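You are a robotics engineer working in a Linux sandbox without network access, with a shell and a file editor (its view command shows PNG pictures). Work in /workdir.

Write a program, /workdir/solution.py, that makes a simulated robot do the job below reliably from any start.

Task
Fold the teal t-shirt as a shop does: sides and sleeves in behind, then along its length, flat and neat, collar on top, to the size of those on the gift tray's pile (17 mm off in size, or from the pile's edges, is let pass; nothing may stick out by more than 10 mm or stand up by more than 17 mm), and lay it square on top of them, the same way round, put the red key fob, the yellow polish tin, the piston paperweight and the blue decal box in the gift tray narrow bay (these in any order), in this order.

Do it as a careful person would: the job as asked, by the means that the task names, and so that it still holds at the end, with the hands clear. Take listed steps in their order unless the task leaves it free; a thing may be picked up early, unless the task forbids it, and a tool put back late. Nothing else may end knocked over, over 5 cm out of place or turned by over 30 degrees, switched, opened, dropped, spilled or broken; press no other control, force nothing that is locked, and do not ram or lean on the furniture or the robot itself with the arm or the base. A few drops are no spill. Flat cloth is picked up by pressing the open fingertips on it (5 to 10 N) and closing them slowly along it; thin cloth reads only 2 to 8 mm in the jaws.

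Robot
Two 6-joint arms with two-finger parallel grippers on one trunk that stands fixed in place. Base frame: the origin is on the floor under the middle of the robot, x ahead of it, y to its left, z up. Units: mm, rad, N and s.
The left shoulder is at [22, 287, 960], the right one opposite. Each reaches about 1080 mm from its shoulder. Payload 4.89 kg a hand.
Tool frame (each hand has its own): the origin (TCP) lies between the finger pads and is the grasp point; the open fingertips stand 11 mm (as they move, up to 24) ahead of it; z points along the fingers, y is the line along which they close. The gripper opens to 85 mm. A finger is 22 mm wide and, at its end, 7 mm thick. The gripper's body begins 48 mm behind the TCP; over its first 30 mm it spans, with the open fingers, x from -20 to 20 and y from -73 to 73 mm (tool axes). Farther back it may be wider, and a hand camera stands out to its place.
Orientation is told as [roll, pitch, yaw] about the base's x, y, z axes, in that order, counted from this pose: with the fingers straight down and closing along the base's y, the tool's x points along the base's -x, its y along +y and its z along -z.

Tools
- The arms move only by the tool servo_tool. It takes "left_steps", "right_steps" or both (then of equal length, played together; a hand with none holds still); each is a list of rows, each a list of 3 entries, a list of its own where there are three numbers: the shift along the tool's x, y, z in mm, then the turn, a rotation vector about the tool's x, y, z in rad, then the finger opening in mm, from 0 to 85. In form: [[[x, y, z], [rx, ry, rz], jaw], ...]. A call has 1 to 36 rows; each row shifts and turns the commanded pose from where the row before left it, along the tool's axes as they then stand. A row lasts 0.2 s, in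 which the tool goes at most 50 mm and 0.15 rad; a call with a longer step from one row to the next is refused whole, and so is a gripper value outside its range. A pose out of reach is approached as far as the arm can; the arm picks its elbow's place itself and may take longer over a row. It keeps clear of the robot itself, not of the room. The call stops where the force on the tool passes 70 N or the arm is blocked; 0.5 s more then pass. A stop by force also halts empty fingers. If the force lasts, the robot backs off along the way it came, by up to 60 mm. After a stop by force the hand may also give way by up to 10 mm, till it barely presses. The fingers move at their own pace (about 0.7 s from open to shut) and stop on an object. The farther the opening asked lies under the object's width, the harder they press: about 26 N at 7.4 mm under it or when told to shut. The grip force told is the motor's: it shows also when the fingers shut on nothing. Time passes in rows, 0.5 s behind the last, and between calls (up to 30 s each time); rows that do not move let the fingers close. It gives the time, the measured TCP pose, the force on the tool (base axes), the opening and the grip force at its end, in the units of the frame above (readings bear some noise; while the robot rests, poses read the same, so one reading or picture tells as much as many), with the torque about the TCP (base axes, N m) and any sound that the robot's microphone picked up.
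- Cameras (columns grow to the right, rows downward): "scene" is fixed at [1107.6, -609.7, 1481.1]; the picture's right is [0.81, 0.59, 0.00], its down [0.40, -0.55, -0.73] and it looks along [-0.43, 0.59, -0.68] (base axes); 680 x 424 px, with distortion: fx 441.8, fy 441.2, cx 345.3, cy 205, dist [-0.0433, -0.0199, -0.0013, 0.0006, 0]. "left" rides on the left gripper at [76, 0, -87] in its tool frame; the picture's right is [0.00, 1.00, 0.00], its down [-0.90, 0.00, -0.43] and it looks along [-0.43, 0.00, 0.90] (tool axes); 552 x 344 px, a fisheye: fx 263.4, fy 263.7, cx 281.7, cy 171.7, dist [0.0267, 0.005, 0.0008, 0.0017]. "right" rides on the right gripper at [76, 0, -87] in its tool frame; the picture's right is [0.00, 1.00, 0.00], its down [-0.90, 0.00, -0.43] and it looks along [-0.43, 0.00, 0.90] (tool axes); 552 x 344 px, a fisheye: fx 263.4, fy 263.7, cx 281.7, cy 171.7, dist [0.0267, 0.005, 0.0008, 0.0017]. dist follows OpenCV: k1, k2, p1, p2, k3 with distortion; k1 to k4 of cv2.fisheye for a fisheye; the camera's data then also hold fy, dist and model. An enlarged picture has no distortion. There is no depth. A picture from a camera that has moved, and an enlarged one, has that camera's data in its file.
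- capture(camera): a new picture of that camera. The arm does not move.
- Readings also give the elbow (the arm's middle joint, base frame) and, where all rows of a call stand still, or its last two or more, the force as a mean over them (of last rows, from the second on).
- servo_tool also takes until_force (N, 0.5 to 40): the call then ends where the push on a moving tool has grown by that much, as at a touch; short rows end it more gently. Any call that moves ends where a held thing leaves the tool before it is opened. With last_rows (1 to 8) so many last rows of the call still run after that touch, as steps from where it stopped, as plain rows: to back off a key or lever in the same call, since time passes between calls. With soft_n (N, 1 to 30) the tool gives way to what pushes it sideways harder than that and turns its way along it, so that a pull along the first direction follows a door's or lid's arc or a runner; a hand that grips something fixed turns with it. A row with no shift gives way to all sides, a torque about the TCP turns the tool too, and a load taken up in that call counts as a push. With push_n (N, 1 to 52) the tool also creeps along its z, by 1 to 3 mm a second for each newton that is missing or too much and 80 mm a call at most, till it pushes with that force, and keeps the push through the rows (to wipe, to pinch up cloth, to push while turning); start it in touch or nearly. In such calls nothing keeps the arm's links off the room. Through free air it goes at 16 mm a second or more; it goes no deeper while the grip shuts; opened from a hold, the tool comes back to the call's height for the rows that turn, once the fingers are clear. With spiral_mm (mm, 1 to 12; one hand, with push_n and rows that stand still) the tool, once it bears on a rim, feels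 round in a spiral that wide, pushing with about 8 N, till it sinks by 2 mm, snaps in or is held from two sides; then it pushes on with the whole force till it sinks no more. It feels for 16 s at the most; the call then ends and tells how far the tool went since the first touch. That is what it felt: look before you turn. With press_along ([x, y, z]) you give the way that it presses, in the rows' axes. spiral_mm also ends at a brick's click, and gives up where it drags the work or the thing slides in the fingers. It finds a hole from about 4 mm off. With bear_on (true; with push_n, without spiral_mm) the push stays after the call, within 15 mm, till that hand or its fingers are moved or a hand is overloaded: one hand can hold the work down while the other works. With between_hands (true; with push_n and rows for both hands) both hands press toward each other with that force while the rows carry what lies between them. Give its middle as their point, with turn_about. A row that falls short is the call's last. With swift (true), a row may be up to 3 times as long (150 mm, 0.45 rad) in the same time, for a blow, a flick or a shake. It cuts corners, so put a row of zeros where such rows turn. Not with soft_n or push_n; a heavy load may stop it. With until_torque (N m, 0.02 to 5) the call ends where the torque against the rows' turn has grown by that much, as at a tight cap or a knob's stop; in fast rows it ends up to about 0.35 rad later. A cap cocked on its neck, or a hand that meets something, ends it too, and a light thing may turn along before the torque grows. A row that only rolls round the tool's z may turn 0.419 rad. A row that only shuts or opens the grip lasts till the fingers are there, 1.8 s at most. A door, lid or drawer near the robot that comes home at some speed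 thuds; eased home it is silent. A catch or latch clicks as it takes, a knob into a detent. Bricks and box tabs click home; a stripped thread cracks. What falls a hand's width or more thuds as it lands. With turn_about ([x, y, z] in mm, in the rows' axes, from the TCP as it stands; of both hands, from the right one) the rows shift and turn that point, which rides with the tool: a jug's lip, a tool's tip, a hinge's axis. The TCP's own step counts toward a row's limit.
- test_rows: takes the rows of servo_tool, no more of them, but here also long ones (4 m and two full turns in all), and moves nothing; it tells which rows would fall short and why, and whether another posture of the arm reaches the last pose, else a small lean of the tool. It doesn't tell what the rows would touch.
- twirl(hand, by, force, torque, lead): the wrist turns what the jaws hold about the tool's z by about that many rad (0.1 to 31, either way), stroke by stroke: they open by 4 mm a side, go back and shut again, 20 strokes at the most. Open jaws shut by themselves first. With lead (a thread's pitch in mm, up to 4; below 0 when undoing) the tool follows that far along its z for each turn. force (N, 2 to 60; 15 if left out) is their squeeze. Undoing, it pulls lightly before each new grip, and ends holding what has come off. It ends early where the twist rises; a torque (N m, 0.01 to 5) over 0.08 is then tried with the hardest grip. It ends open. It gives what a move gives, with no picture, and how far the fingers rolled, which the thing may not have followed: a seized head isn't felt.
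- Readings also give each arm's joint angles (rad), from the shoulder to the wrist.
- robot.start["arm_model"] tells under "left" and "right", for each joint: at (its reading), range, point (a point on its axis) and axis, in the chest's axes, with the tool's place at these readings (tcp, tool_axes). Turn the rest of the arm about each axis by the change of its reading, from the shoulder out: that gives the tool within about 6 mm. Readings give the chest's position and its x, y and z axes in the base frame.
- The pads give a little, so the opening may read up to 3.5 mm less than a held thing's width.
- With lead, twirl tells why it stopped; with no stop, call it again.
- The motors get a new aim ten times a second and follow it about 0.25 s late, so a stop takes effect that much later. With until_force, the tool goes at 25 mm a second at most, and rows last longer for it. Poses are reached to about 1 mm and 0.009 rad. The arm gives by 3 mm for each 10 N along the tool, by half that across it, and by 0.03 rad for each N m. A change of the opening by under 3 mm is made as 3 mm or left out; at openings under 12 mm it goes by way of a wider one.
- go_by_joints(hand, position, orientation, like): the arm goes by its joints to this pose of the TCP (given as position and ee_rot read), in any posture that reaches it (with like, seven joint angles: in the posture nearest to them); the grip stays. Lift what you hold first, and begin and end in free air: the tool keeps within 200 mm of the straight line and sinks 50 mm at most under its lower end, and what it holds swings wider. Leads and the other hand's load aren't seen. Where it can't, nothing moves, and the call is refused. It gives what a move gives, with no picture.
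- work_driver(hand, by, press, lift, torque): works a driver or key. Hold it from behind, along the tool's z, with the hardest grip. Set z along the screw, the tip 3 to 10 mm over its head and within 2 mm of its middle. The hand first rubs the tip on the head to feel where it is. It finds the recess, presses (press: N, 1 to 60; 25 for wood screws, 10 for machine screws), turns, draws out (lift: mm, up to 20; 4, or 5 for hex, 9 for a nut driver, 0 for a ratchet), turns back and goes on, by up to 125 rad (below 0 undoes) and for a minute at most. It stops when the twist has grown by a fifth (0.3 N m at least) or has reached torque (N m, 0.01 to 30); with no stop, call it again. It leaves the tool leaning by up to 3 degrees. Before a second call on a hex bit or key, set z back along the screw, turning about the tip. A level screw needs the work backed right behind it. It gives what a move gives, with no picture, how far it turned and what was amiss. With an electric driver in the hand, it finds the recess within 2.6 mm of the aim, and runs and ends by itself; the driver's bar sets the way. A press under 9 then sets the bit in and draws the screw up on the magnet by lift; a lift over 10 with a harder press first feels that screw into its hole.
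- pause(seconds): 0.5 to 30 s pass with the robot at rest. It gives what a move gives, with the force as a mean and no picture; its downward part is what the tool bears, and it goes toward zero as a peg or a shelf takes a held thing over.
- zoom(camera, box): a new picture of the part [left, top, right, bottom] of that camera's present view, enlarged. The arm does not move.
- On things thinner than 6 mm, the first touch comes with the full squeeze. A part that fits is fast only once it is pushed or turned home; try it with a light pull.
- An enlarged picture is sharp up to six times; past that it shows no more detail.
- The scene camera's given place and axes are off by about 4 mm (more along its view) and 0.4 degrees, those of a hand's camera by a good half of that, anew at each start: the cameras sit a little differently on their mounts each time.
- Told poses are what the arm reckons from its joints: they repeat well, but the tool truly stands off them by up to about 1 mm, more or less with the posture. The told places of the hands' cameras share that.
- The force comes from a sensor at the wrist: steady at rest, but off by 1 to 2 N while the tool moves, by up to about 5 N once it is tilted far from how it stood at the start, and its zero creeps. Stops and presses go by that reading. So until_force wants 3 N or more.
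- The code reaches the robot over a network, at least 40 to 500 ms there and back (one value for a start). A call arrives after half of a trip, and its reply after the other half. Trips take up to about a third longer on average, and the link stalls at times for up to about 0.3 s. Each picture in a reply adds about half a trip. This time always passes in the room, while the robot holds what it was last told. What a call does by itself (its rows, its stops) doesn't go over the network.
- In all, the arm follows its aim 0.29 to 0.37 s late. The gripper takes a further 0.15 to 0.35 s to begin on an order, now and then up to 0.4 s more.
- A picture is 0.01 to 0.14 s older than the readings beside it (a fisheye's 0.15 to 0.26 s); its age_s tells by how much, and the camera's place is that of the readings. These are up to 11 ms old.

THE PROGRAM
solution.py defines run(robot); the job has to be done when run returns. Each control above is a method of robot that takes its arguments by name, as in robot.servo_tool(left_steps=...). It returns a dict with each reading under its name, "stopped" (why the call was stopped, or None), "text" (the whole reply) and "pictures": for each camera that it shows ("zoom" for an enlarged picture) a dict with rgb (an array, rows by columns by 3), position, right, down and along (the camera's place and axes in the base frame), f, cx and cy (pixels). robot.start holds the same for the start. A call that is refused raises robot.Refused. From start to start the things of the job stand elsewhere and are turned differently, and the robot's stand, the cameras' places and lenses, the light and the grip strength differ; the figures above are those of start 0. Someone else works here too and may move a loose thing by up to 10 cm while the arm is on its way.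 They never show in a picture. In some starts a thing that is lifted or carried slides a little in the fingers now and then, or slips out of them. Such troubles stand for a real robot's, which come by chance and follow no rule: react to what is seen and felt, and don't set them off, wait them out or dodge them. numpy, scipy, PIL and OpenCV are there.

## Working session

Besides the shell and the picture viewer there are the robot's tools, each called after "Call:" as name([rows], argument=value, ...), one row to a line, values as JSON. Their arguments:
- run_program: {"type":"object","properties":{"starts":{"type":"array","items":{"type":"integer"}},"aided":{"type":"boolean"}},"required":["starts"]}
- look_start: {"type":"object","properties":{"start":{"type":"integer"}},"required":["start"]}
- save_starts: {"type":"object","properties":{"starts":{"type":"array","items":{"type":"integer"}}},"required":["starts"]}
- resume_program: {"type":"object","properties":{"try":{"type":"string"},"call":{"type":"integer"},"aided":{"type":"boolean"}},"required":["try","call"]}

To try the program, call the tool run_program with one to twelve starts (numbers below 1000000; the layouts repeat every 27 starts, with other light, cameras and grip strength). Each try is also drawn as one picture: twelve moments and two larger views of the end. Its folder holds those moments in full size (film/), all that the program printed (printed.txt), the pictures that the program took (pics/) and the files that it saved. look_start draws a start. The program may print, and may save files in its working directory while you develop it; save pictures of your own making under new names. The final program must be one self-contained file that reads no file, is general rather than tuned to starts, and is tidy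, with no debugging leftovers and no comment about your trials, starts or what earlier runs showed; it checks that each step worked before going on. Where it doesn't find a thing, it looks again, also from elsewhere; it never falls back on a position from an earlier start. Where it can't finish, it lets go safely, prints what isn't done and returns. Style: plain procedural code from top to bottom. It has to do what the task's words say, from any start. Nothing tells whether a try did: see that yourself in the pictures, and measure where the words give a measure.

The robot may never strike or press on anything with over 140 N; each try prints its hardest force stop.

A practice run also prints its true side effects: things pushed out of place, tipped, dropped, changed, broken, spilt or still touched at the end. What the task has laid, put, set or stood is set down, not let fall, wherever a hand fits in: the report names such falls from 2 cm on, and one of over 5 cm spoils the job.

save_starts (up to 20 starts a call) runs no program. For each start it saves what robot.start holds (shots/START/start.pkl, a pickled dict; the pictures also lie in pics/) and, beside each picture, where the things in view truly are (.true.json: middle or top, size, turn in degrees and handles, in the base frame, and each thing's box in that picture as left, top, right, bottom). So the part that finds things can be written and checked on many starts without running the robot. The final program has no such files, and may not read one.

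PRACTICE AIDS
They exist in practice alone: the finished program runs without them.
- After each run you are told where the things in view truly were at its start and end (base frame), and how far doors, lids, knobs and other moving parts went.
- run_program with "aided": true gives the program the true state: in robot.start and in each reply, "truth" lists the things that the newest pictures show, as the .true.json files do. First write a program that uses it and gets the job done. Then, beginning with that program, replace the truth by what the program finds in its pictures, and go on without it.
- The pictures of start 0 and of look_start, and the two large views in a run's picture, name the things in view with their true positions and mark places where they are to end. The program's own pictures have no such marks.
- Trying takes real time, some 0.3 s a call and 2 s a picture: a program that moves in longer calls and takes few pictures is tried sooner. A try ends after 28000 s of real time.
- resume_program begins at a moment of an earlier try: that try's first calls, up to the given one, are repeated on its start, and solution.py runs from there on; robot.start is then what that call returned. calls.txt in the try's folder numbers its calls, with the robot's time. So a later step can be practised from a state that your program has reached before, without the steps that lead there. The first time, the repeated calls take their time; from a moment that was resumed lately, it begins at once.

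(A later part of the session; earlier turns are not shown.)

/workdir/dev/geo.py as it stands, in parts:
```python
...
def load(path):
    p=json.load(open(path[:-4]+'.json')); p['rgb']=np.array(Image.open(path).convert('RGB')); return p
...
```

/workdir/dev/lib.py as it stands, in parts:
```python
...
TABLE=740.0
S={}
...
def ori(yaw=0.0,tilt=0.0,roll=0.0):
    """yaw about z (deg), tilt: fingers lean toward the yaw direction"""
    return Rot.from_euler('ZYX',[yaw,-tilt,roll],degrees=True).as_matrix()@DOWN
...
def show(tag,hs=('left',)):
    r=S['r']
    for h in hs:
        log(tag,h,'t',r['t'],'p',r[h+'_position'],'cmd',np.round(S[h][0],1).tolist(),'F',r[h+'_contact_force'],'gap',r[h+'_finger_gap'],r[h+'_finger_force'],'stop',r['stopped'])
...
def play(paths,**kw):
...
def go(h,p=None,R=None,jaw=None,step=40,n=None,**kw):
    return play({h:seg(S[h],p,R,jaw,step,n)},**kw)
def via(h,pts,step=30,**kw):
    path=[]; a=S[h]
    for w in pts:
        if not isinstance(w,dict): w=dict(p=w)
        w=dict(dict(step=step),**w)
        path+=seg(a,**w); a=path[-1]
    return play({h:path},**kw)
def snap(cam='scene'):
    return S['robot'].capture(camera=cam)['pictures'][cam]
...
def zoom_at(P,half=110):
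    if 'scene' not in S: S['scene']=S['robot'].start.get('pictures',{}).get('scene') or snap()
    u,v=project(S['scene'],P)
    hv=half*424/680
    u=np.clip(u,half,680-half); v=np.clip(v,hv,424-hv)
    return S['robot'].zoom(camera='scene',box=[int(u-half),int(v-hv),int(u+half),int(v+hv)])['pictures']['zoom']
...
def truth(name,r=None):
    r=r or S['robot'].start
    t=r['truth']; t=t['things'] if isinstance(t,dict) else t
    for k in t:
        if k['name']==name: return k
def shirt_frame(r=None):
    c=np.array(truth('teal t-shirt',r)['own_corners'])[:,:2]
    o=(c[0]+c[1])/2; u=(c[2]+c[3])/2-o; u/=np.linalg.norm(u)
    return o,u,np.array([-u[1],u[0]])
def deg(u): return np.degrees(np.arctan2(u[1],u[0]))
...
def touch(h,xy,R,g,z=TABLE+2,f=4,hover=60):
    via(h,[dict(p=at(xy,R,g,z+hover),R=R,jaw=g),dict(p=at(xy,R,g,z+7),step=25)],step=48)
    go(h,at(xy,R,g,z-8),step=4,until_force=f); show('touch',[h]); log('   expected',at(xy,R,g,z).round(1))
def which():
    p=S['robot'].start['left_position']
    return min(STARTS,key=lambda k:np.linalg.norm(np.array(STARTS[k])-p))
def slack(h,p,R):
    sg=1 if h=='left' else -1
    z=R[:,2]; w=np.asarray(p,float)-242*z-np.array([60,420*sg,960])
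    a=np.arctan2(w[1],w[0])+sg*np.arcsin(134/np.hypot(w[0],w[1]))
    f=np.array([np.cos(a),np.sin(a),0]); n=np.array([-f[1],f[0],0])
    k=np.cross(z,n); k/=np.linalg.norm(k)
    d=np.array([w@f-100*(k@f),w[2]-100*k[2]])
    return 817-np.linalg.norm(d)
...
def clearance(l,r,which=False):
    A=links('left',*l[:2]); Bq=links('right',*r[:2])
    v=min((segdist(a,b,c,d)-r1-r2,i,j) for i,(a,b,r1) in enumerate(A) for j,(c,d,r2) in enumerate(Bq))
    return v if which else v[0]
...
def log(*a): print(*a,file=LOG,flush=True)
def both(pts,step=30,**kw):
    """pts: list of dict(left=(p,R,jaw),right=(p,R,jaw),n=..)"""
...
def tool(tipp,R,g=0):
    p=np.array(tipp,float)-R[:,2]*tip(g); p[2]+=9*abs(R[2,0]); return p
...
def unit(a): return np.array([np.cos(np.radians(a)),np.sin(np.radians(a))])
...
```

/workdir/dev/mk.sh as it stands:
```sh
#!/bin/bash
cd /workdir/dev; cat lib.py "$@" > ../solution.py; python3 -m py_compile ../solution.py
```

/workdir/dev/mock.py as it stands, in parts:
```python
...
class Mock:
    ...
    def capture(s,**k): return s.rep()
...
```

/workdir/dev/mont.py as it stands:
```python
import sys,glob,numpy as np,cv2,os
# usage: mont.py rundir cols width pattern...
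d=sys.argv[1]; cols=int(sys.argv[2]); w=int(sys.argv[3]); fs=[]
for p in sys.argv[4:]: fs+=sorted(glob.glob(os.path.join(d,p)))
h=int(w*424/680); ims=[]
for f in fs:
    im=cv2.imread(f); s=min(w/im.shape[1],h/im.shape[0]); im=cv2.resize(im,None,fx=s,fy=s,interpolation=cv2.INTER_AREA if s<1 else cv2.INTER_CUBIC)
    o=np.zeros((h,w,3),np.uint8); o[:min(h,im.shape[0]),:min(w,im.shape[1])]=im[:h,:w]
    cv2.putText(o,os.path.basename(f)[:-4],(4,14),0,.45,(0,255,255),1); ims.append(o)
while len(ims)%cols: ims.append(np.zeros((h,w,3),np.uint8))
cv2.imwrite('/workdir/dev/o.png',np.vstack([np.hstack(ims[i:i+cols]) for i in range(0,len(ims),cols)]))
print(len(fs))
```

View /workdir/dev/o.png

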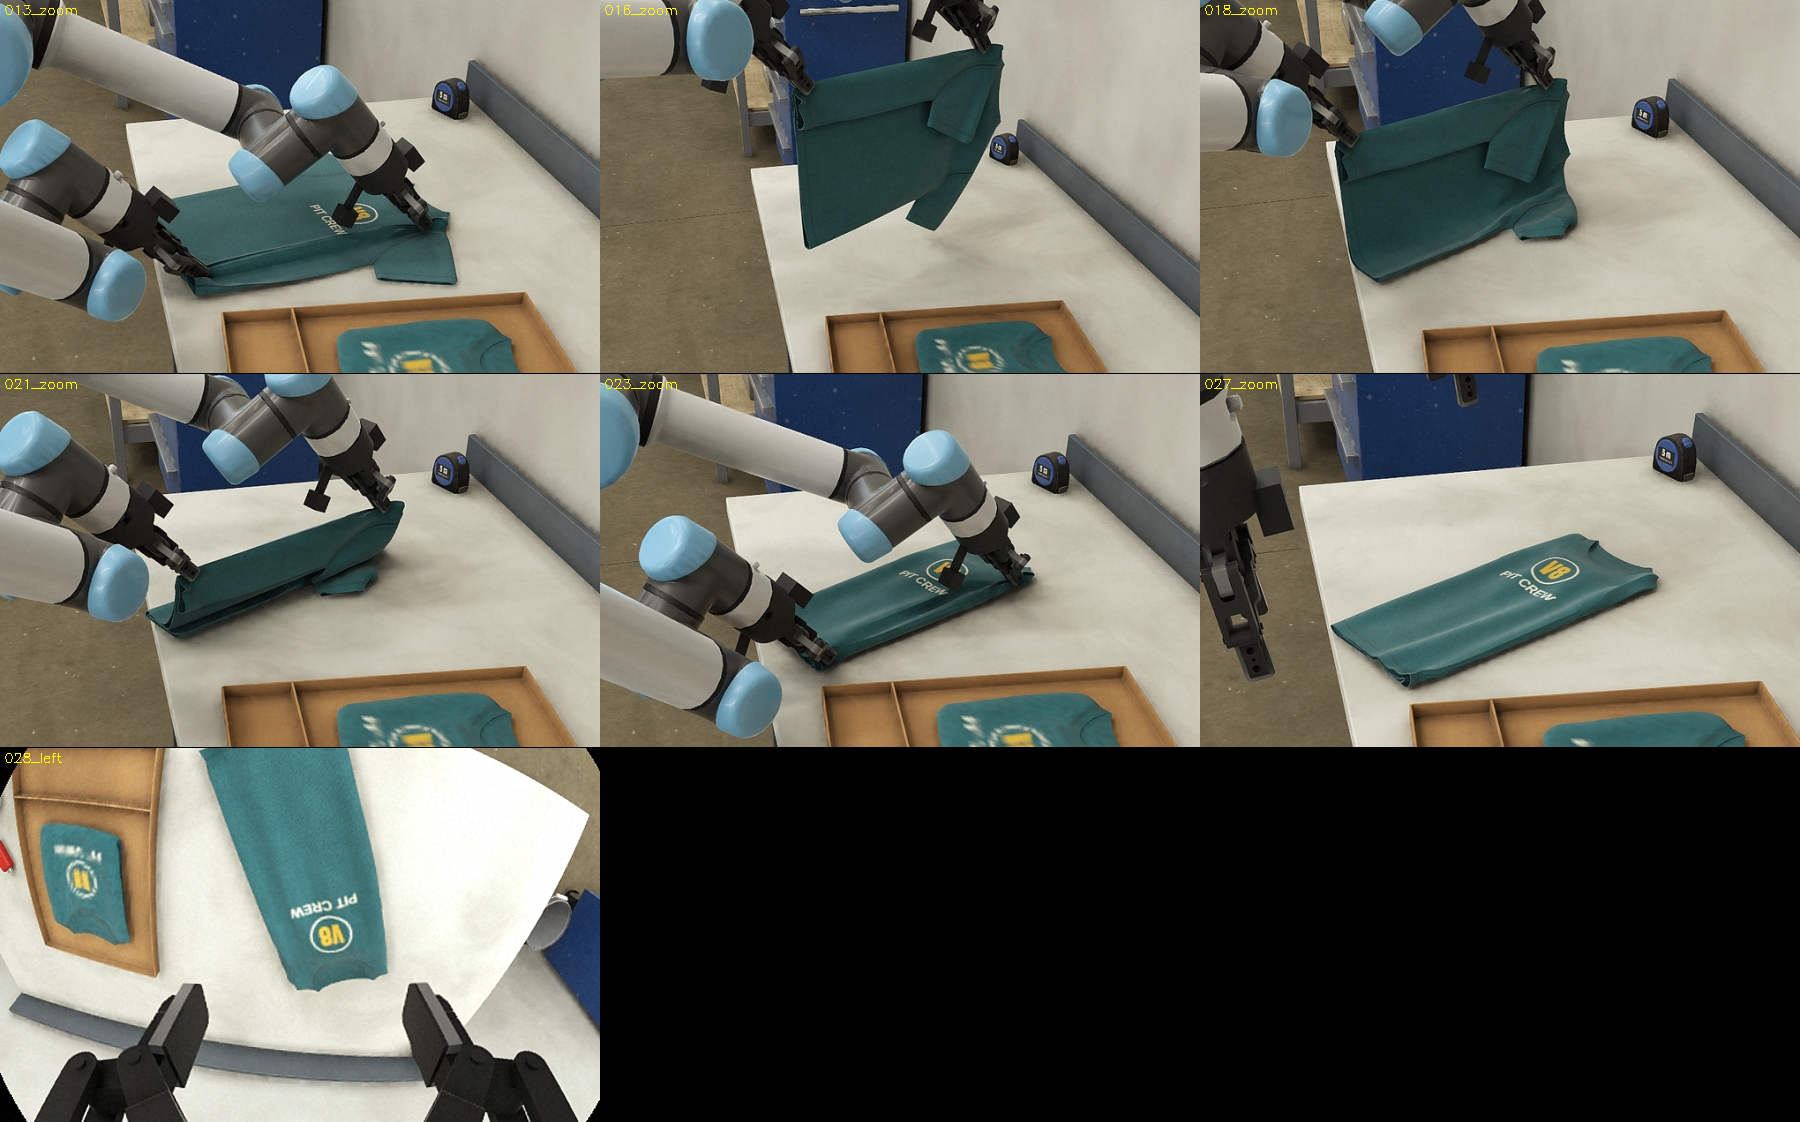

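```bash
cd /workdir/dev; cat t2.py; cat > lay.py <<'E'
import json,numpy as np,pickle
def things(i):
    return {k['name']:k for c in('left','right','scene') for k in json.load(open(f'/workdir/shots/{i}/pics/000_{c}.true.json'))['things']}
E
cat > t5.py <<'E'
from lay import *
import os; os.chdir('/tmp')
exec(open('/workdir/dev/lib.py').read())
for i in range(27):
    T=things(i); s=T['teal t-shirt']; c=np.array(s['own_corners'])[:,:2]
    o=(c[0]+c[1])/2; u=(c[2]+c[3])/2-o; u/=np.linalg.norm(u); v=np.array([-u[1],u[0]]); a=deg(u)
    bay=T.get('gift tray narrow bay')
    if bay:
        ty=(bay['yaw']+90+90)%180-90; tu=unit(ty); tv=unit(ty+90); B=np.array(bay['top'][:2]); pc=B+198*tu; nl=B-47*tu+140*tv
    best=max((min(slack('left',*L)+10,slack('right',*Rr)+10,clearance(L,Rr)),tl,tr,round(slack('left',*L)),round(slack('right',*Rr)),round(clearance(L,Rr))) for tl in range(0,43,6) for tr in range(0,43,6)
        for L,Rr in [((tool([*(o+u*400-v*95),742],ori(a,tl),40),ori(a,tl)),(tool([*(o+u*25-v*95),742],ori(a,tr),40),ori(a,tr)))])
    print(i,'hem',o.round(),'a',round(a),'pile',pc.round(),ty,'nl',nl.round(),'best',best[1:])
E
python3 t5.py; python3 -c "
import json
for c in ('scene','left','right'):
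  print([k['name'] for k in json.load(open(f'/workdir/shots/0/pics/000_{c}.true.json'))['things']])"
```

```text
from geo import *
for i in (0,27,54,81,108,135,162,189):
    s=start(i); t=json.load(open(f'../shots/{i}/pics/000_scene.true.json'))['things']
    print(i,s['pictures']['scene']['position'],s['pictures']['scene']['f'],s['left_position'],t[0]['centre'],t[1]['centre'])
m=start(0)['arm_model']
for h in m:
    P=np.array(m[h]['point']);A=np.array(m[h]['axis']);n=A[1]
    pl=lambda d:d-n*(d@n)
    print(h,np.linalg.norm(pl(P[3]-P[1])),np.linalg.norm(pl(P[4]-P[3])),(P[5]-P[0])@n,np.linalg.norm(pl(P[6]-P[4])[:2]),P[5][2]-m[h]['tcp'][2],pl(P[1]-P[0]))
# table edge
for i in range(27):
    s=start(i); t={k['name']:k for c in('scene','left','right') for k in json.load(open(f'../shots/{i}/pics/000_{c}.true.json'))['things']}
    b=t['gift tray narrow bay']; a=np.radians(b['yaw']+90); u=np.array([np.cos(a),np.sin(a)]); v=np.array([-u[1],u[0]]); c=np.array(b['top'][:2])
    y0=c[1]+150
    im=ortho(s['pictures']['left'],740,500,760,y0,y0+30).astype(float).mean((1,2)); g=im[:-4]-im[4:]; e=760-(np.argmax(g)+2)
    sc=np.array(t['teal t-shirt']['own_corners'])[:,:2]
    print(i,'edge',e,'trayNL',(c-u*47+v*140).round(),'FL',(c+u*357+v*140).round(),'pile',(c+u*198).round(),b['yaw']+90,'hemR',sc[1],'slvR',sc[2], 'a',round(np.degrees(np.arctan2(*(sc[2]+sc[3]-sc[0]-sc[1])[::-1]))))
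0 hem [683. 424.] a -6 pile [940. -59.] -6.0 nl [711. 106.] best (42, 42, 55, 21, 12)
1 hem [654. 418.] a -11 pile [ 889. -106.] 3.0 nl [637.  21.] best (36, 42, 78, 35, 48)
2 hem [660. 476.] a -11 pile [ 941. -106.] -3.0 nl [703.  46.] best (42, 42, 95, -20, 31)
3 hem [732. 364.] a -6 pile [1005. -106.] -3.0 nl [767.  46.] best (42, 18, -3, 2, 31)
4 hem [668. 464.] a -8 pile [961. -47.] -5.0 nl [729. 114.] best (42, 42, 80, -8, 28)
5 hem [612. 366.] a 1 pile [ 896. -101.] 2.0 nl [646.  30.] best (36, 42, 96, 115, 57)
6 hem [644. 518.] a 0 pile [961.  61.] 0.0 nl [716. 201.] best (42, 42, 90, -34, 44)
7 hem [661. 402.] a -4 pile [939. -51.] 0.0 nl [694.  89.] best (42, 42, 71, 53, 28)
8 hem [658. 460.] a -6 pile [889.  -1.] 0.0 nl [644. 139.] best (42, 42, 85, 2, 38)
9 hem [684. 305.] a 10 pile [950. -77.] 0.0 nl [705.  63.] best (42, 30, 21, 103, 31)
10 hem [674. 358.] a -9 pile [ 921. -160.] 0.0 nl [676. -20.] best (36, 6, 44, 18, 26)
11 hem [614. 448.] a -3 pile [950. -34.] 4.0 nl [695.  88.] best (42, 42, 123, 38, 70)
12 hem [626. 378.] a -5 pile [ 938. -106.] 5.0 nl [682.  12.] best (36, 42, 90, 91, 56)
13 hem [655. 328.] a -9 pile [ 966. -163.] -7.0 nl [739.   6.] best (30, 0, 38, 37, 34)
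14 hem [654. 418.] a -5 pile [893. -37.] -4.0 nl [658. 120.] best (42, 42, 81, 42, 38)
15 hem [632. 454.] a -1 pile [937. -48.] -6.0 nl [708. 117.] best (42, 42, 103, 27, 57)
16 hem [642. 396.] a 9 pile [899. -39.] 7.0 nl [638.  70.] best (42, 18, 76, 28, 41)
17 hem [634. 404.] a 2 pile [974. -53.] 0.0 nl [729.  87.] best (36, 42, 79, 72, 47)
18 hem [626. 370.] a -1 pile [910. -94.] 3.0 nl [658.  33.] best (36, 42, 84, 103, 50)
19 hem [644. 406.] a -3 pile [868. -82.] 0.0 nl [623.  58.] best (36, 42, 75, 59, 44)
20 hem [730. 454.] a -3 pile [992. -43.] 6.0 nl [734.  70.] best (42, 42, 6, -29, -26)
21 hem [615. 446.] a 0 pile [917. -53.] 0.0 nl [672.  87.] best (42, 42, 117, 44, 62)
22 hem [648. 404.] a 1 pile [939. -72.] -7.0 nl [712.  97.] best (42, 42, 78, 62, 34)
23 hem [659. 446.] a 6 pile [889.  13.] -3.0 nl [651. 165.] best (42, 42, 66, 25, 22)
24 hem [646. 400.] a 9 pile [872. -52.] -4.0 nl [637. 105.] best (42, 18, 73, 23, 41)
25 hem [608. 386.] a 1 pile [946. -39.] -2.0 nl [706. 110.] best (36, 42, 103, 100, 59)
26 hem [676. 352.] a 14 pile [872. -48.] 0.0 nl [627.  92.] best (42, 24, 37, 56, 44)
['teal t-shirt', 'red key fob', 'gift tray narrow bay', 'yellow polish tin', 'piston paperweight', 'blue decal box']
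['teal t-shirt', 'red key fob', 'gift tray narrow bay', 'yellow polish tin', 'piston paperweight', 'blue decal box']
['teal t-shirt', 'red key fob', 'gift tray narrow bay', 'yellow polish tin', 'piston paperweight', 'blue decal box']
```

```bash
cd /workdir/dev; ls ../runs/010_start27/pics; python3 mont.py ../runs/010_start27/pics 2 680 '*zoom.png' '0[1-9]*scene.png'; cat ../runs/010_start27/log.txt | cut -c1-220
```

```text
028_scene.json
028_scene.png
034_scene.json
034_scene.png
035_scene.json
035_scene.png
036_zoom.json
036_zoom.png
043_zoom.json
043_zoom.png
045_scene.json
045_scene.png
6
{'centre': [891.0, 329.0, 748.0], 'top_z': 764.0, 'own_corners': [[682.0, 241.0, 742.0], [698.0, 205.0, 742.0], [981.0, 403.0, 745.0], [976.0, 346.0, 741.0]], 'neck': [1068.0, 419.0, 742.0]}
STOP stopped in row 4 (left hand): the force on the tool changed by as much as was asked; the c
touch left t 49.2 p [826.1, 300.6, 755.8] cmd [826.1, 300.6, 755.8] F [-0.1, -0.4, 2.4] gap 85.2 1.0 stop stopped in row 4 (left hand): the force on the tool changed by as much as was asked; the commanded pose now lies o
   expected [828.  301.6 759. ]
{'centre': [756.0, 263.0, 735.0], 'top_z': 764.0, 'own_corners': [[643.0, 192.0, 630.0], [651.0, 146.0, 659.0], [836.0, 335.0, 744.0], [832.0, 278.0, 741.0]], 'neck': [924.0, 352.0, 742.0]}
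slack {'left': 279, 'right': 5} clear 70
STOP stopped in row 5 (left hand): the force on the tool changed by as much as was asked; the c
touch left t 60.5 p [712.0, 317.8, 767.7] cmd [712.0, 317.8, 767.7] F [-0.2, 1.3, 1.6] gap 49.9 0.1 stop stopped in row 5 (left hand): the force on the tool changed by as much as was asked; the commanded pose now lies on
STOP stopped in row 5 (right hand): the force on the tool changed by as much as was asked; the 
touch right t 62.2 p [766.0, 201.9, 767.8] cmd [766.0, 201.9, 767.8] F [-0.5, -1.1, 2.8] gap 49.2 0.3 stop stopped in row 5 (right hand): the force on the tool changed by as much as was asked; the commanded pose now lies
slack {'left': 323, 'right': 8} clear 70
shut left t 68.2 p [712.5, 318.0, 770.3] cmd [712.0, 317.8, 767.0] F [-0.3, 1.8, 6.0] gap 7.2 11.5 stop None
shut right t 68.2 p [766.1, 202.5, 770.5] cmd [766.0, 201.9, 767.1] F [-0.5, -1.2, 6.9] gap 6.5 21.4 stop None
slack {'left': 249, 'right': -41} clear 70
SHORT {'left': 122.1, 'right': 146.7} 
aborted
```

View /workdir/dev/o.png

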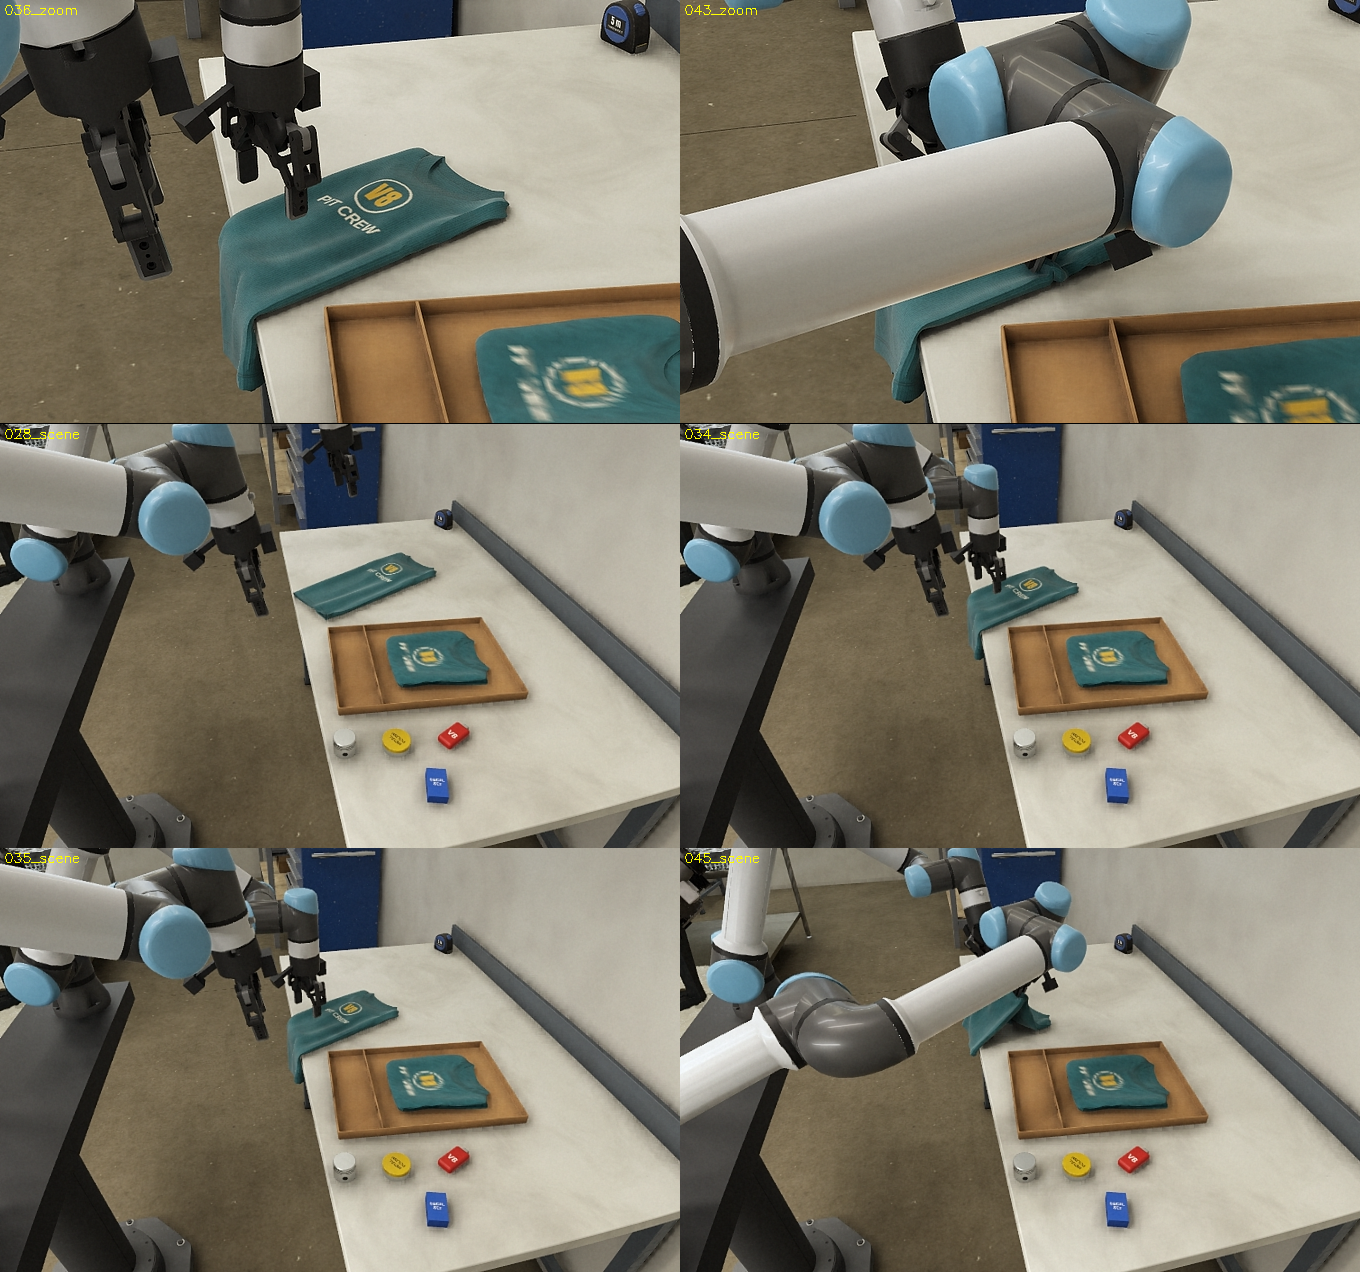

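```bash
cd /workdir/dev; cat >> lay.py <<'E'
EDGE={i:592 for i in range(27)}; EDGE.update({0:641,3:641,20:690})
def layout(i):
    T=things(i); s=T['teal t-shirt']; c=np.array(s['own_corners'])[:,:2]
    o=(c[0]+c[1])/2; u=(c[2]+c[3])/2-o; a=np.degrees(np.arctan2(u[1],u[0]))
    bay=T['gift tray narrow bay']; ty=(bay['yaw']+180)%180-90
    return o,a,np.array(bay['top'][:2]),ty,EDGE[i%27]
E
python3 t2.py | tail -27 | cut -c1-14 | tr '\n' ';'
cat > t6.py <<'E'
from lay import *
import os,sys; os.chdir('/tmp')
exec(open('/workdir/dev/lib.py').read())
def on(o,a,u,v): return o+unit(a)*u+unit(a+90)*v
def drag(o,a,E,B,ty,goal):
    """steps of the press point; returns the end pose"""
    P=on(o,a,70,-70); P0=P.copy()
    for k in range(60):
        G=on(o,a,25,-95); room=(on(o,a,0,-167)-B)@unit(ty+90)-140
        dy=-4 if a<goal and room>35 else 0
        dx=np.clip(E+26-G[0],-4,0)
        if dy==0 and dx>-1: break
        r=P-on(o,a,240,0); d=np.array([dx,dy])
        a+=np.degrees((r[0]*d[1]-r[1]*d[0])/(165**2+r@r)); P=P+d; o=P-unit(a)*70+unit(a+90)*70
    return o,a,P-P0
if __name__=='__main__':
  for i in range(27):
    o,a,B,ty,E=layout(i)
    o,a,d=drag(o,a,E,B,ty,float(sys.argv[1]))
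    best=max((min(slack('left',*L)+20,slack('right',*Rr)+20,clearance(L,Rr)),tl,tr,round(slack('left',*L)),round(slack('right',*Rr)),round(clearance(L,Rr))) for tl in range(12,43,6) for tr in range(12,43,6)
        for L,Rr in [((tool([*on(o,a,402,-95),742],ori(a,tl),40),ori(a,tl)),(tool([*on(o,a,25,-95),742],ori(a,tr),40),ori(a,tr)))])
    print(i,E,'drag',d.round(),'a',round(a),'G',on(o,a,25,-95).round(),'slv room',round((on(o,a,340,-258)-B)@unit(ty+90)-140),'best',best[1:])
E
python3 t6.py 20
```

```text
0 edge 633 tra;1 edge 586 tra;2 edge 584 tra;3 edge 630 tra;4 edge 583 tra;5 edge 583 tra;6 edge 593 tra;7 edge 586 tra;8 edge 593 tra;9 edge 590 tra;10 edge 585 tr;11 edge 588 tr;12 edge 584 tr;13 edge 586 tr;14 edge 583 tr;15 edge 591 tr;16 edge 593 tr;17 edge 591 tr;18 edge 591 tr;19 edge 587 tr;20 edge 680 tr;21 edge 585 tr;22 edge 587 tr;23 edge 584 tr;24 edge 589 tr;25 edge 583 tr;26 edge 582 tr;0 641 drag [-37. -96.] a 7 G [667. 220.] slv room 24 best (30, 12, 47, 85, 64)
1 592 drag [ -54. -172.] a 14 G [618. 129.] slv room 6 best (36, 42, 99, 266, 119)
2 592 drag [ -60. -196.] a 16 G [618. 162.] slv room 60 best (36, 42, 113, 244, 121)
3 641 drag [ -84. -100.] a 5 G [667. 159.] slv room -13 best (36, 18, 44, 148, 57)
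4 592 drag [ -67. -120.] a 7 G [618. 233.] slv room 17 best (36, 42, 113, 170, 76)
5 592 drag [ -29. -120.] a 17 G [618. 140.] slv room 32 best (36, 42, 109, 262, 122)
6 592 drag [ -58. -104.] a 12 G [618. 311.] slv room 17 best (30, 42, 115, 113, 74)
7 592 drag [ -66. -100.] a 8 G [618. 197.] slv room -13 best (36, 42, 106, 201, 84)
8 592 drag [ -61. -108.] a 8 G [618. 245.] slv room -14 best (36, 42, 116, 161, 75)
9 592 drag [-106.  -48.] a 7 G [618. 170.] slv room -16 best (36, 42, 99, 222, 87)
10 592 drag [ -75. -156.] a 12 G [618.  88.] slv room 13 best (42, 42, 93, 295, 106)
11 592 drag [ -26. -144.] a 17 G [618. 193.] slv room 19 best (30, 42, 107, 219, 121)
12 592 drag [ -35. -152.] a 16 G [618. 114.] slv room 7 best (36, 42, 100, 282, 123)
13 592 drag [-52. -92.] a 4 G [618. 129.] slv room 6 best (36, 42, 81, 249, 74)
14 592 drag [-57. -84.] a 5 G [618. 229.] slv room -6 best (36, 42, 110, 170, 71)
15 592 drag [ -44. -112.] a 13 G [618. 236.] slv room 57 best (30, 42, 107, 179, 94)
16 592 drag [ -71. -124.] a 20 G [618. 176.] slv room 20 best (30, 42, 111, 238, 143)
17 592 drag [ -50. -104.] a 14 G [618. 198.] slv room 29 best (30, 42, 102, 212, 108)
18 592 drag [ -39. -124.] a 15 G [618. 139.] slv room 14 best (36, 42, 105, 261, 121)
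19 592 drag [ -54. -132.] a 14 G [618. 166.] slv room 23 best (30, 42, 95, 237, 115)
20 690 drag [ -46. -164.] a 18 G [716. 179.] slv room 19 best (42, 42, 36, 170, 70)
21 592 drag [ -32. -140.] a 18 G [618. 198.] slv room 54 best (30, 42, 111, 218, 127)
22 592 drag [-61. -84.] a 9 G [618. 220.] slv room 42 best (30, 42, 98, 185, 85)
23 592 drag [-79. -76.] a 10 G [618. 275.] slv room 22 best (30, 42, 109, 141, 77)
24 592 drag [-71. -92.] a 16 G [618. 213.] slv room 59 best (30, 42, 109, 201, 110)
25 592 drag [-21. -64.] a 10 G [618. 221.] slv room 12 best (30, 42, 99, 185, 86)
26 592 drag [-104.  -68.] a 13 G [618. 199.] slv room 17 best (30, 42, 101, 208, 102)
```

```bash
cd /workdir/dev; cat > t7.py <<'E'
import sys; sys.argv=['x','20']
from t6 import *
def poses(b,A,TL,TR,roll,D=379):
    e=unit(b); n=unit(b+90); out=[]
    for s,z,dx,r in [(-170,365,-50,0),(-80,265,-10,0),(0,190,0,0),(-135,54,0,roll*.7),(-210,10,0,roll),(-245,20,0,roll)]:
        q=A+n*s+e*dx; Q=Rot.from_rotvec(np.array([*e,0])*np.radians(r)).as_matrix()
        RL,RR=Q@ori(b,TL),Q@ori(b,TR)
        out.append(((tool([*(q+e*D),740+z],RL),RL),(tool([*q,740+z],RR),RR)))
    return out
def marg(P):
    v=np.array([[slack('left',*l),slack('right',*r),clearance(l,r)] for l,r in P]); return v
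for roll in (0,20):
  for E,ytray in [(592,30),(592,120),(592,201),(641,106),(690,70)]:
    res=[]
    for b in range(15,71,10):
      for TL,TR in [(42,42),(36,42),(30,42),(42,30),(36,30)]:
        for dy in (0,40,80,120):
          A=np.array([E+5,ytray+25+25*np.sin(np.radians(b))+225*np.cos(np.radians(b))+dy])
          v=marg(poses(b,A,TL,TR,roll)); res.append((round((v-[15,15,35]).min()),b,TL,TR,dy,A.round().tolist(),v.min(0).round().tolist(),v.argmin(0).tolist()))
    res.sort(reverse=True); print(roll,E,ytray)
    for b in (15,25,35,45,55): print('    ',[r for r in res if r[1]==b][0])
E
python3 t7.py
```

```text
0 592 30
     (-2, 15, 42, 42, 0, [597.0, 279.0], [45.0, 152.0, 33.0], [5, 2, 2])
     (25, 25, 42, 42, 40, [597.0, 309.0], [46.0, 143.0, 60.0], [5, 2, 2])
     (37, 35, 42, 42, 120, [597.0, 374.0], [54.0, 101.0, 72.0], [5, 2, 2])
     (36, 45, 42, 42, 120, [597.0, 352.0], [51.0, 129.0, 110.0], [5, 2, 2])
     (42, 55, 42, 42, 120, [597.0, 325.0], [57.0, 121.0, 119.0], [5, 5, 2])
0 592 120
     (-25, 15, 42, 30, 0, [597.0, 369.0], [73.0, 43.0, 10.0], [5, 2, 2])
     (4, 25, 42, 42, 0, [597.0, 359.0], [58.0, 100.0, 39.0], [5, 2, 2])
     (34, 35, 42, 42, 0, [597.0, 344.0], [49.0, 127.0, 87.0], [5, 2, 2])
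     (39, 45, 42, 42, 80, [597.0, 402.0], [54.0, 86.0, 103.0], [5, 2, 2])
     (43, 55, 42, 42, 80, [597.0, 375.0], [58.0, 90.0, 115.0], [5, 5, 2])
0 592 201
     (-43, 15, 42, 30, 0, [597.0, 450.0], [92.0, -28.0, 6.0], [5, 2, 1])
     (-22, 25, 42, 30, 0, [597.0, 440.0], [72.0, -5.0, 13.0], [5, 2, 2])
     (15, 35, 42, 42, 0, [597.0, 425.0], [59.0, 57.0, 50.0], [5, 2, 2])
     (39, 45, 42, 42, 0, [597.0, 403.0], [54.0, 86.0, 103.0], [5, 2, 2])
     (43, 55, 42, 42, 0, [597.0, 376.0], [58.0, 89.0, 115.0], [5, 5, 2])
0 641 106
     (-29, 15, 42, 30, 0, [646.0, 355.0], [22.0, 30.0, 6.0], [5, 2, 2])
     (-8, 25, 42, 42, 0, [646.0, 345.0], [7.0, 87.0, 32.0], [5, 2, 2])
     (-4, 35, 42, 42, 120, [646.0, 450.0], [11.0, 11.0, 32.0], [5, 2, 2])
     (-10, 45, 42, 42, 120, [646.0, 428.0], [5.0, 38.0, 89.0], [5, 2, 2])
     (-6, 55, 42, 42, 80, [646.0, 361.0], [9.0, 59.0, 117.0], [5, 5, 2])
0 690 70
     (-39, 15, 42, 30, 40, [695.0, 359.0], [-24.0, 0.0, 8.0], [5, 2, 2])
     (-46, 25, 42, 42, 120, [695.0, 429.0], [-28.0, -11.0, -11.0], [5, 2, 2])
     (-55, 35, 42, 42, 120, [695.0, 414.0], [-40.0, 15.0, 41.0], [5, 2, 2])
     (-60, 45, 42, 42, 120, [695.0, 392.0], [-45.0, 40.0, 104.0], [5, 2, 2])
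     (-55, 55, 42, 42, 120, [695.0, 365.0], [-40.0, 17.0, 118.0], [5, 5, 2])
20 592 30
     (-7, 15, 42, 42, 0, [597.0, 279.0], [8.0, 152.0, 33.0], [5, 2, 2])
     (3, 25, 42, 42, 80, [597.0, 349.0], [18.0, 108.0, 43.0], [5, 2, 2])
     (-2, 35, 42, 42, 120, [597.0, 374.0], [13.0, 101.0, 72.0], [5, 2, 2])
     (-9, 45, 42, 42, 120, [597.0, 352.0], [6.0, 129.0, 110.0], [5, 2, 2])
     (-8, 55, 42, 42, 120, [597.0, 325.0], [7.0, 103.0, 119.0], [5, 5, 2])
20 592 120
     (-25, 15, 42, 30, 0, [597.0, 369.0], [41.0, 43.0, 10.0], [5, 2, 2])
     (4, 25, 42, 42, 0, [597.0, 359.0], [21.0, 100.0, 39.0], [5, 2, 2])
     (5, 35, 42, 42, 80, [597.0, 424.0], [20.0, 57.0, 50.0], [5, 2, 2])
     (-2, 45, 42, 42, 120, [597.0, 442.0], [13.0, 52.0, 84.0], [5, 2, 2])
     (-4, 55, 42, 42, 120, [597.0, 415.0], [11.0, 49.0, 112.0], [5, 5, 2])
20 592 201
     (-43, 15, 42, 30, 0, [597.0, 450.0], [63.0, -28.0, 6.0], [5, 2, 1])
     (-22, 25, 42, 30, 0, [597.0, 440.0], [38.0, -5.0, 13.0], [5, 2, 2])
     (5, 35, 42, 42, 0, [597.0, 425.0], [20.0, 57.0, 50.0], [5, 2, 2])
     (-2, 45, 42, 42, 80, [597.0, 483.0], [13.0, 16.0, 66.0], [5, 2, 2])
     (-4, 55, 42, 42, 40, [597.0, 416.0], [11.0, 48.0, 112.0], [5, 5, 2])
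20 641 106
     (-29, 15, 42, 30, 0, [646.0, 355.0], [-10.0, 30.0, 6.0], [5, 2, 2])
     (-31, 25, 42, 42, 80, [646.0, 425.0], [-13.0, 18.0, 4.0], [5, 2, 2])
     (-41, 35, 42, 42, 120, [646.0, 450.0], [-26.0, 11.0, 32.0], [5, 2, 2])
     (-52, 45, 42, 42, 120, [646.0, 428.0], [-37.0, 38.0, 89.0], [5, 2, 2])
     (-53, 55, 42, 42, 120, [646.0, 401.0], [-38.0, 18.0, 114.0], [5, 5, 2])
20 690 70
     (-60, 15, 42, 30, 80, [695.0, 399.0], [-45.0, -32.0, -4.0], [5, 2, 2])
     (-76, 25, 42, 42, 120, [695.0, 429.0], [-61.0, -11.0, -11.0], [5, 2, 2])
     (-94, 35, 42, 42, 120, [695.0, 414.0], [-79.0, 15.0, 41.0], [5, 2, 2])
     (-103, 45, 42, 42, 120, [695.0, 392.0], [-88.0, 38.0, 104.0], [5, 5, 2])
     (-103, 55, 42, 42, 120, [695.0, 365.0], [-88.0, -3.0, 118.0], [5, 5, 2])
```

```bash
cd /workdir/dev; cat > e6.py <<'E'
import os
HS=('left','right'); UP=np.array([0,0,1.])
def on(o,a,u,v): return o+unit(a)*u+unit(a+90)*v
def v3(xy,z=0): return np.array([xy[0],xy[1],z],float)
def grips(o,a,TL=38,TR=42,g=40,z=2): return {'left':(tool(v3(on(o,a,US,-95),TABLE+z),ori(a,TL),g),ori(a,TL)),'right':(tool(v3(on(o,a,UH,-95),TABLE+z),ori(a,TR),g),ori(a,TR))}
def margin(w): return min(slack('left',*w['left'][:2])-15,slack('right',*w['right'][:2])-15,clearance(w['left'],w['right'])-35)
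US=402; UH=24
def plan_drag(o,a,E,B,ty):
    P=on(o,a,70,-70); path=[]
    for k in range(70):
        if min(margin(grips(o,a)),margin(grips(o,a,z=60)))>22: break
        room=min((on(o,a,u,v)-B)@unit(ty+90)-140 for u,v in((0,-167),(340,-258)))
        d=np.array([np.clip(E+26-on(o,a,UH,-95)[0],-4,0),-4 if room>12 else 0])
        if np.abs(d).max()<1: break
        r=P-on(o,a,240,0); a+=np.degrees((r[0]*d[1]-r[1]*d[0])/(165**2+r@r)); P=P+d; o=on(P,a,-70,70); path.append((P,a))
    return path,o,a
def pinch(W,g,z0=2,hover=60,deeper=0.7):
    hs=list(W)
    mv=lambda pts,**kw: both(pts,**kw) if len(hs)==2 else via(hs[0],[dict(p=w[hs[0]][0],R=W[hs[0]][1],jaw=g,step=w.get('step',48)) for w in pts])
    mv([{h:(W[h][0]+UP*hover,W[h][1],g) for h in hs},dict({h:(W[h][0]+UP*(z0+5),) for h in hs},step=25)],step=48)
    for h in hs:
        go(h,W[h][0]-UP*8,step=4,until_force=4); show('touch',[h])
    play({h:[[S[h][0]-UP*deeper,S[h][1],g],[S[h][0]-UP*deeper,S[h][1],0]] for h in hs}); show('shut',hs)
def main(robot):
    k=which(); log('start',k,os.getcwd()); o,u,v=shirt_frame(); a=deg(u)
    bay=truth('gift tray narrow bay'); B=np.array(bay['top'][:2]); ty=(bay['yaw']+180)%180-90
    E={0:641,3:641,20:690}.get(k%27,592)
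    #   g   H   c  end roll iron | g2 lam
    g,H,c,end,roll,iron,g2,lam={
        1:(40,190,0,205,0,0, 50,0),
        2:(40,190,0,222,0,0, 50,25),
        5:(40,190,0,205,18,0, 80,0),
        6:(40,190,0,205,0,1, 80,25),
        7:(30,192,0,208,0,1, 36,0),
        8:(40,190,-18,205,0,1, 64,0),
        13:(40,190,0,205,18,1, 50,0),
        11:(52,186,0,205,0,1, 50,25),
        14:(40,198,0,212,0,1, 64,15),
        15:(30,192,-15,215,18,0, 64,15),
        20:(40,190,0,205,0,0, 50,15),
        0:(40,190,0,212,0,0, 50,15),
        }[k]
    LOOK=dict(left=([720,380,1080],ori(0,0),85),right=([740,-110,1040],ori(0,0),85),step=48)
    both([LOOK]); snap('left'); snap('right')
    path,o2,a2=plan_drag(o,a,E,B,ty); log('drag',len(path),'pred',o2.round(),round(a2,1))
    h='left'
    if len(path)>2:
        go('right',[560,-200,1000],step=48)
        touch(h,on(o,a,70,-70),ori(a,0),85); z=S[h][0][2]
        play({h:[[v3(P,z),ori(b,0),85] for P,b in path[::-1][::3][::-1]]})
        via(h,[S[h][0]+[0,0,40],dict(p=LOOK['left'][0],R=ori(0,0),step=48)])
        r=robot.capture(camera='left'); o,u,v=shirt_frame(r); a=deg(u); log('got',truth('teal t-shirt',r))
        cs=np.array(truth('teal t-shirt',r)['own_corners'])[:,:2]; nk=np.array(truth('teal t-shirt',r)['neck'][:2])
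        d=nk-cs[1]; a=deg(d)-np.degrees(np.arctan2(166.5,434)); o=on(cs[1],a,0,166.5)
        if S.get('mock'): o,a=o2,a2
        log('frame',o.round(),round(a,1))
    T={'left':38,'right':42}
    both([dict(left=(v3(on(o,a,300,-60),950),ori(a,38),g),right=([560,-50,950],ori(a,42),g),step=48)])
    pinch(grips(o,a,g=g),g)
    D=US-UH+1; b=40.0; e=unit(b); n=unit(b+90); A=np.array([min(E+6,622),410])
    def pose(s,z,dx=0,r=0,**kw):
        q=A+n*s+e*dx; R={h:Rot.from_rotvec(v3(e)*np.radians(r)).as_matrix()@ori(b,T[h]) for h in HS}
        return dict({h:(tool([*(q+e*(D if h=='left' else 0)),TABLE+z],R[h]),R[h]) for h in HS},**kw)
    both([dict({h:(S[h][0]+[-5,10,50],) for h in HS},step=17),pose(-140,220,dx=-70),pose(-180,365,dx=-70),pose(-180,365,dx=-70,n=3)]); show('hang',HS)
    both([pose(-175,345,dx=-50,n=2),pose(-80,H+72,dx=-10,step=18),pose(0,H,step=18),
          pose(-20,H-18,n=2),pose(-(H+c-54),54,r=roll*.7,step=15),pose(-(H+c-15),15,r=roll,step=15),pose(-end,10,r=roll,step=10)]); show('down',HS)
    C=v3(A-n*95+e*200,760); zoom_at(C,120)
    N=v3(n); sr=np.sin(np.radians(roll))
    w=[dict({h:(S[h][0]-N*11+UP*13*sr,None,26) for h in HS},n=1),dict({h:(None,None,26) for h in HS},n=2)]
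    if iron: w+=[dict({h:(S[h][0]-N*42+UP*(13*sr+2),) for h in HS},n=4),dict({h:(S[h][0]-N*42-v3(e)*20+UP*60,) for h in HS},n=3)]
    else: w+=[dict({h:(S[h][0]-N*16-v3(e)*20+UP*60,) for h in HS},n=3)]
    both(w+[dict(left=(v3(A-n*95+e*130,1060),ori(b,0),85),right=([560,-200,1000],ori(0,0),85),step=48)])
    zoom_at(C,120); r=robot.capture(camera='left'); log('strip',truth('teal t-shirt',r))
    # stage 2
    h='left'
    def RR(b,pitch): return Rot.from_euler('ZY',[b,-pitch],degrees=True).as_matrix()@ori(-90,lam)
    M=A+n*(-end+2+92-18)+e*(215-UH)
    if not S.get('mock'):
        nk=np.array(truth('teal t-shirt',r)['neck'][:2]); M=M+n*((nk-M)@n)
    log('M',M.round(),'s',round((M-A)@n))
    pinch({h:(tool(v3(M,TABLE+2),RR(b,0),g2),RR(b,0))},g2,z0=14)
    def tp(xy,z,b,pitch,**kw): return dict(p=v3(xy,z)-RR(b,pitch)[:,2]*24,R=RR(b,pitch),**kw)
    via(h,[tp(M,840,b,0,step=18),tp(M-[30,30],1010,b,0,step=25),dict(n=2)]); show('up'); zoom_at(v3(M,900),120)
    pc=B+198*unit(ty); pu=unit(ty); Z=765
    p0=125
    while slack(h,**tp(pc+pu*p0,Z+215,ty,70))<14 or slack(h,**tp(pc+pu*p0,Z+245,ty,70))<14: p0-=2
    log('p0',p0)
    via(h,[tp([820,200],1020,20,35),tp(pc+pu*p0,Z+245,ty,70),dict(n=3)],step=32); zoom_at(v3(pc,880),120)
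    back=min(p0-215,-91)
    via(h,[tp(pc+pu*p0,Z+215,ty,70,n=2),tp(pc+pu*(p0-110),Z+105,ty,58,step=16),tp(pc+pu*back,Z+16,ty,48,step=16)]); show('laid'); zoom_at(v3(pc,780),90)
    via(h,[tp(pc+pu*-91,Z+14,ty,48,step=10)]); show('pushed'); zoom_at(v3(pc,780),90)
    R=S[h][1]; upf=v3(pu)*np.cos(np.radians(48))+UP*np.sin(np.radians(48)); q=S[h][0]+upf*8
    via(h,[dict(p=q,jaw=30,n=1),dict(n=2),dict(p=q-v3(pu)*35+UP*20,n=4),dict(p=q-v3(pu)*80+UP*150,step=40),dict(p=[600,350,1000],R=ori(-30,10),jaw=85,step=48)])
    go('right',v3(pc-pu*130,980),ori(ty,0),step=48); r=robot.capture(camera='right'); log('final',truth('teal t-shirt',r),'pile',pc.round(),ty)
    go('right',[560,-300,1000],step=48); zoom_at(v3(pc,780),70)
E
./mk.sh e6.py; python3 mock.py 1 2 5 6 7 8 13 11 14 15 20 0; grep -E "^(drag|p0|start)" /tmp/log.txt | cut -c1-50 | paste - - -
```

```text
1 t 69 [(20, 15, 303, 56), (21, 16, 303, 13), (22, 136, 303, 14), (23, 133, 303, -8)]
2 t 71 [(20, 15, 303, 212), (21, 15, 303, 165)]
5 t 68 [(20, 15, 303, 65), (21, 16, 303, 23), (22, 137, 303, 24), (23, 134, 303, 1)]
6 t 70 [(24, 347, -24, 251), (25, 347, 16, 275)]
7 t 70 [(20, 15, 303, 133), (21, 15, 303, 88)]
8 t 70 []
13 t 73 [(15, 7, 131, 122), (20, 15, 303, 34), (21, 16, 303, 21), (22, 68, 303, 23), (23, 64, 303, 4)]
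11 t 69 [(20, 15, 303, 271), (21, 16, 303, 216)]
14 t 69 []
15 t 69 [(20, 14, 303, 234), (21, 15, 303, 205)]
20 t 73 [(20, 14, 303, 198), (21, 15, 303, 138), (24, 346, 3, 379)]
0 t 70 [(20, 16, 303, 222), (21, 17, 303, 193)]
start 1 /tmp	drag 28 pred [586. 287.] 5.2	p0 83
start 2 /tmp	drag 34 pred [581. 317.] 8.1	p0 79
start 5 /tmp	drag 12 pred [583. 310.] 6.8	p0 81
start 6 /tmp	drag 29 pred [572. 384.] 13.7	p0 125
start 7 /tmp	drag 16 pred [596. 359.] -1.3	p0 77
start 8 /tmp	drag 14 pred [599. 421.] -3.2	p0 125
start 13 /tmp	drag 17 pred [594. 251.] 0.1	p0 -13
start 11 /tmp	drag 23 pred [579. 339.] 9.7	p0 111
start 14 /tmp	drag 14 pred [597. 374.] -1.7	p0 125
start 15 /tmp	drag 23 pred [578. 347.] 10.4	p0 109
start 20 /tmp	drag 46 pred [660. 238.] 20.9	p0 53
start 0 /tmp	drag 29 pred [627. 287.] 10.3	p0 99
```

```bash
cd /workdir/dev; python3 - <<'E'
s=open('e6.py').read()
s=s.replace("right=([560,-200,1000],ori(0,0),85),step=48)])\n    zoom_at(C,120)","right=([560,-420,1000],ori(0,0),85),step=48)])\n    zoom_at(C,120)")
s=s.replace("go('right',v3(pc-pu*130,980),ori(ty,0),step=48)","go('right',v3(pc-pu*170,950),ori(ty,10),step=48)")
open('e6.py','w').write(s)
E
./mk.sh e6.py; python3 mock.py 1 2 5 6 7 8 13 11 14 15 20 0
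```

```text
1 t 71 [(20, 15, 342, 249), (21, 16, 342, 230)]
2 t 72 [(20, 15, 342, 376), (21, 15, 342, 331)]
5 t 70 [(20, 15, 342, 257), (21, 16, 342, 240)]
6 t 72 []
7 t 71 [(20, 15, 342, 324), (21, 15, 342, 303)]
8 t 72 []
13 t 74 [(15, 7, 131, 122), (20, 15, 342, 231), (21, 16, 342, 227)]
11 t 70 [(20, 15, 342, 434), (21, 16, 342, 387)]
14 t 70 []
15 t 71 [(20, 14, 342, 418), (21, 15, 342, 380)]
20 t 74 [(20, 14, 342, 391), (21, 15, 342, 342)]
0 t 72 [(20, 16, 342, 406), (21, 17, 342, 368)]
```

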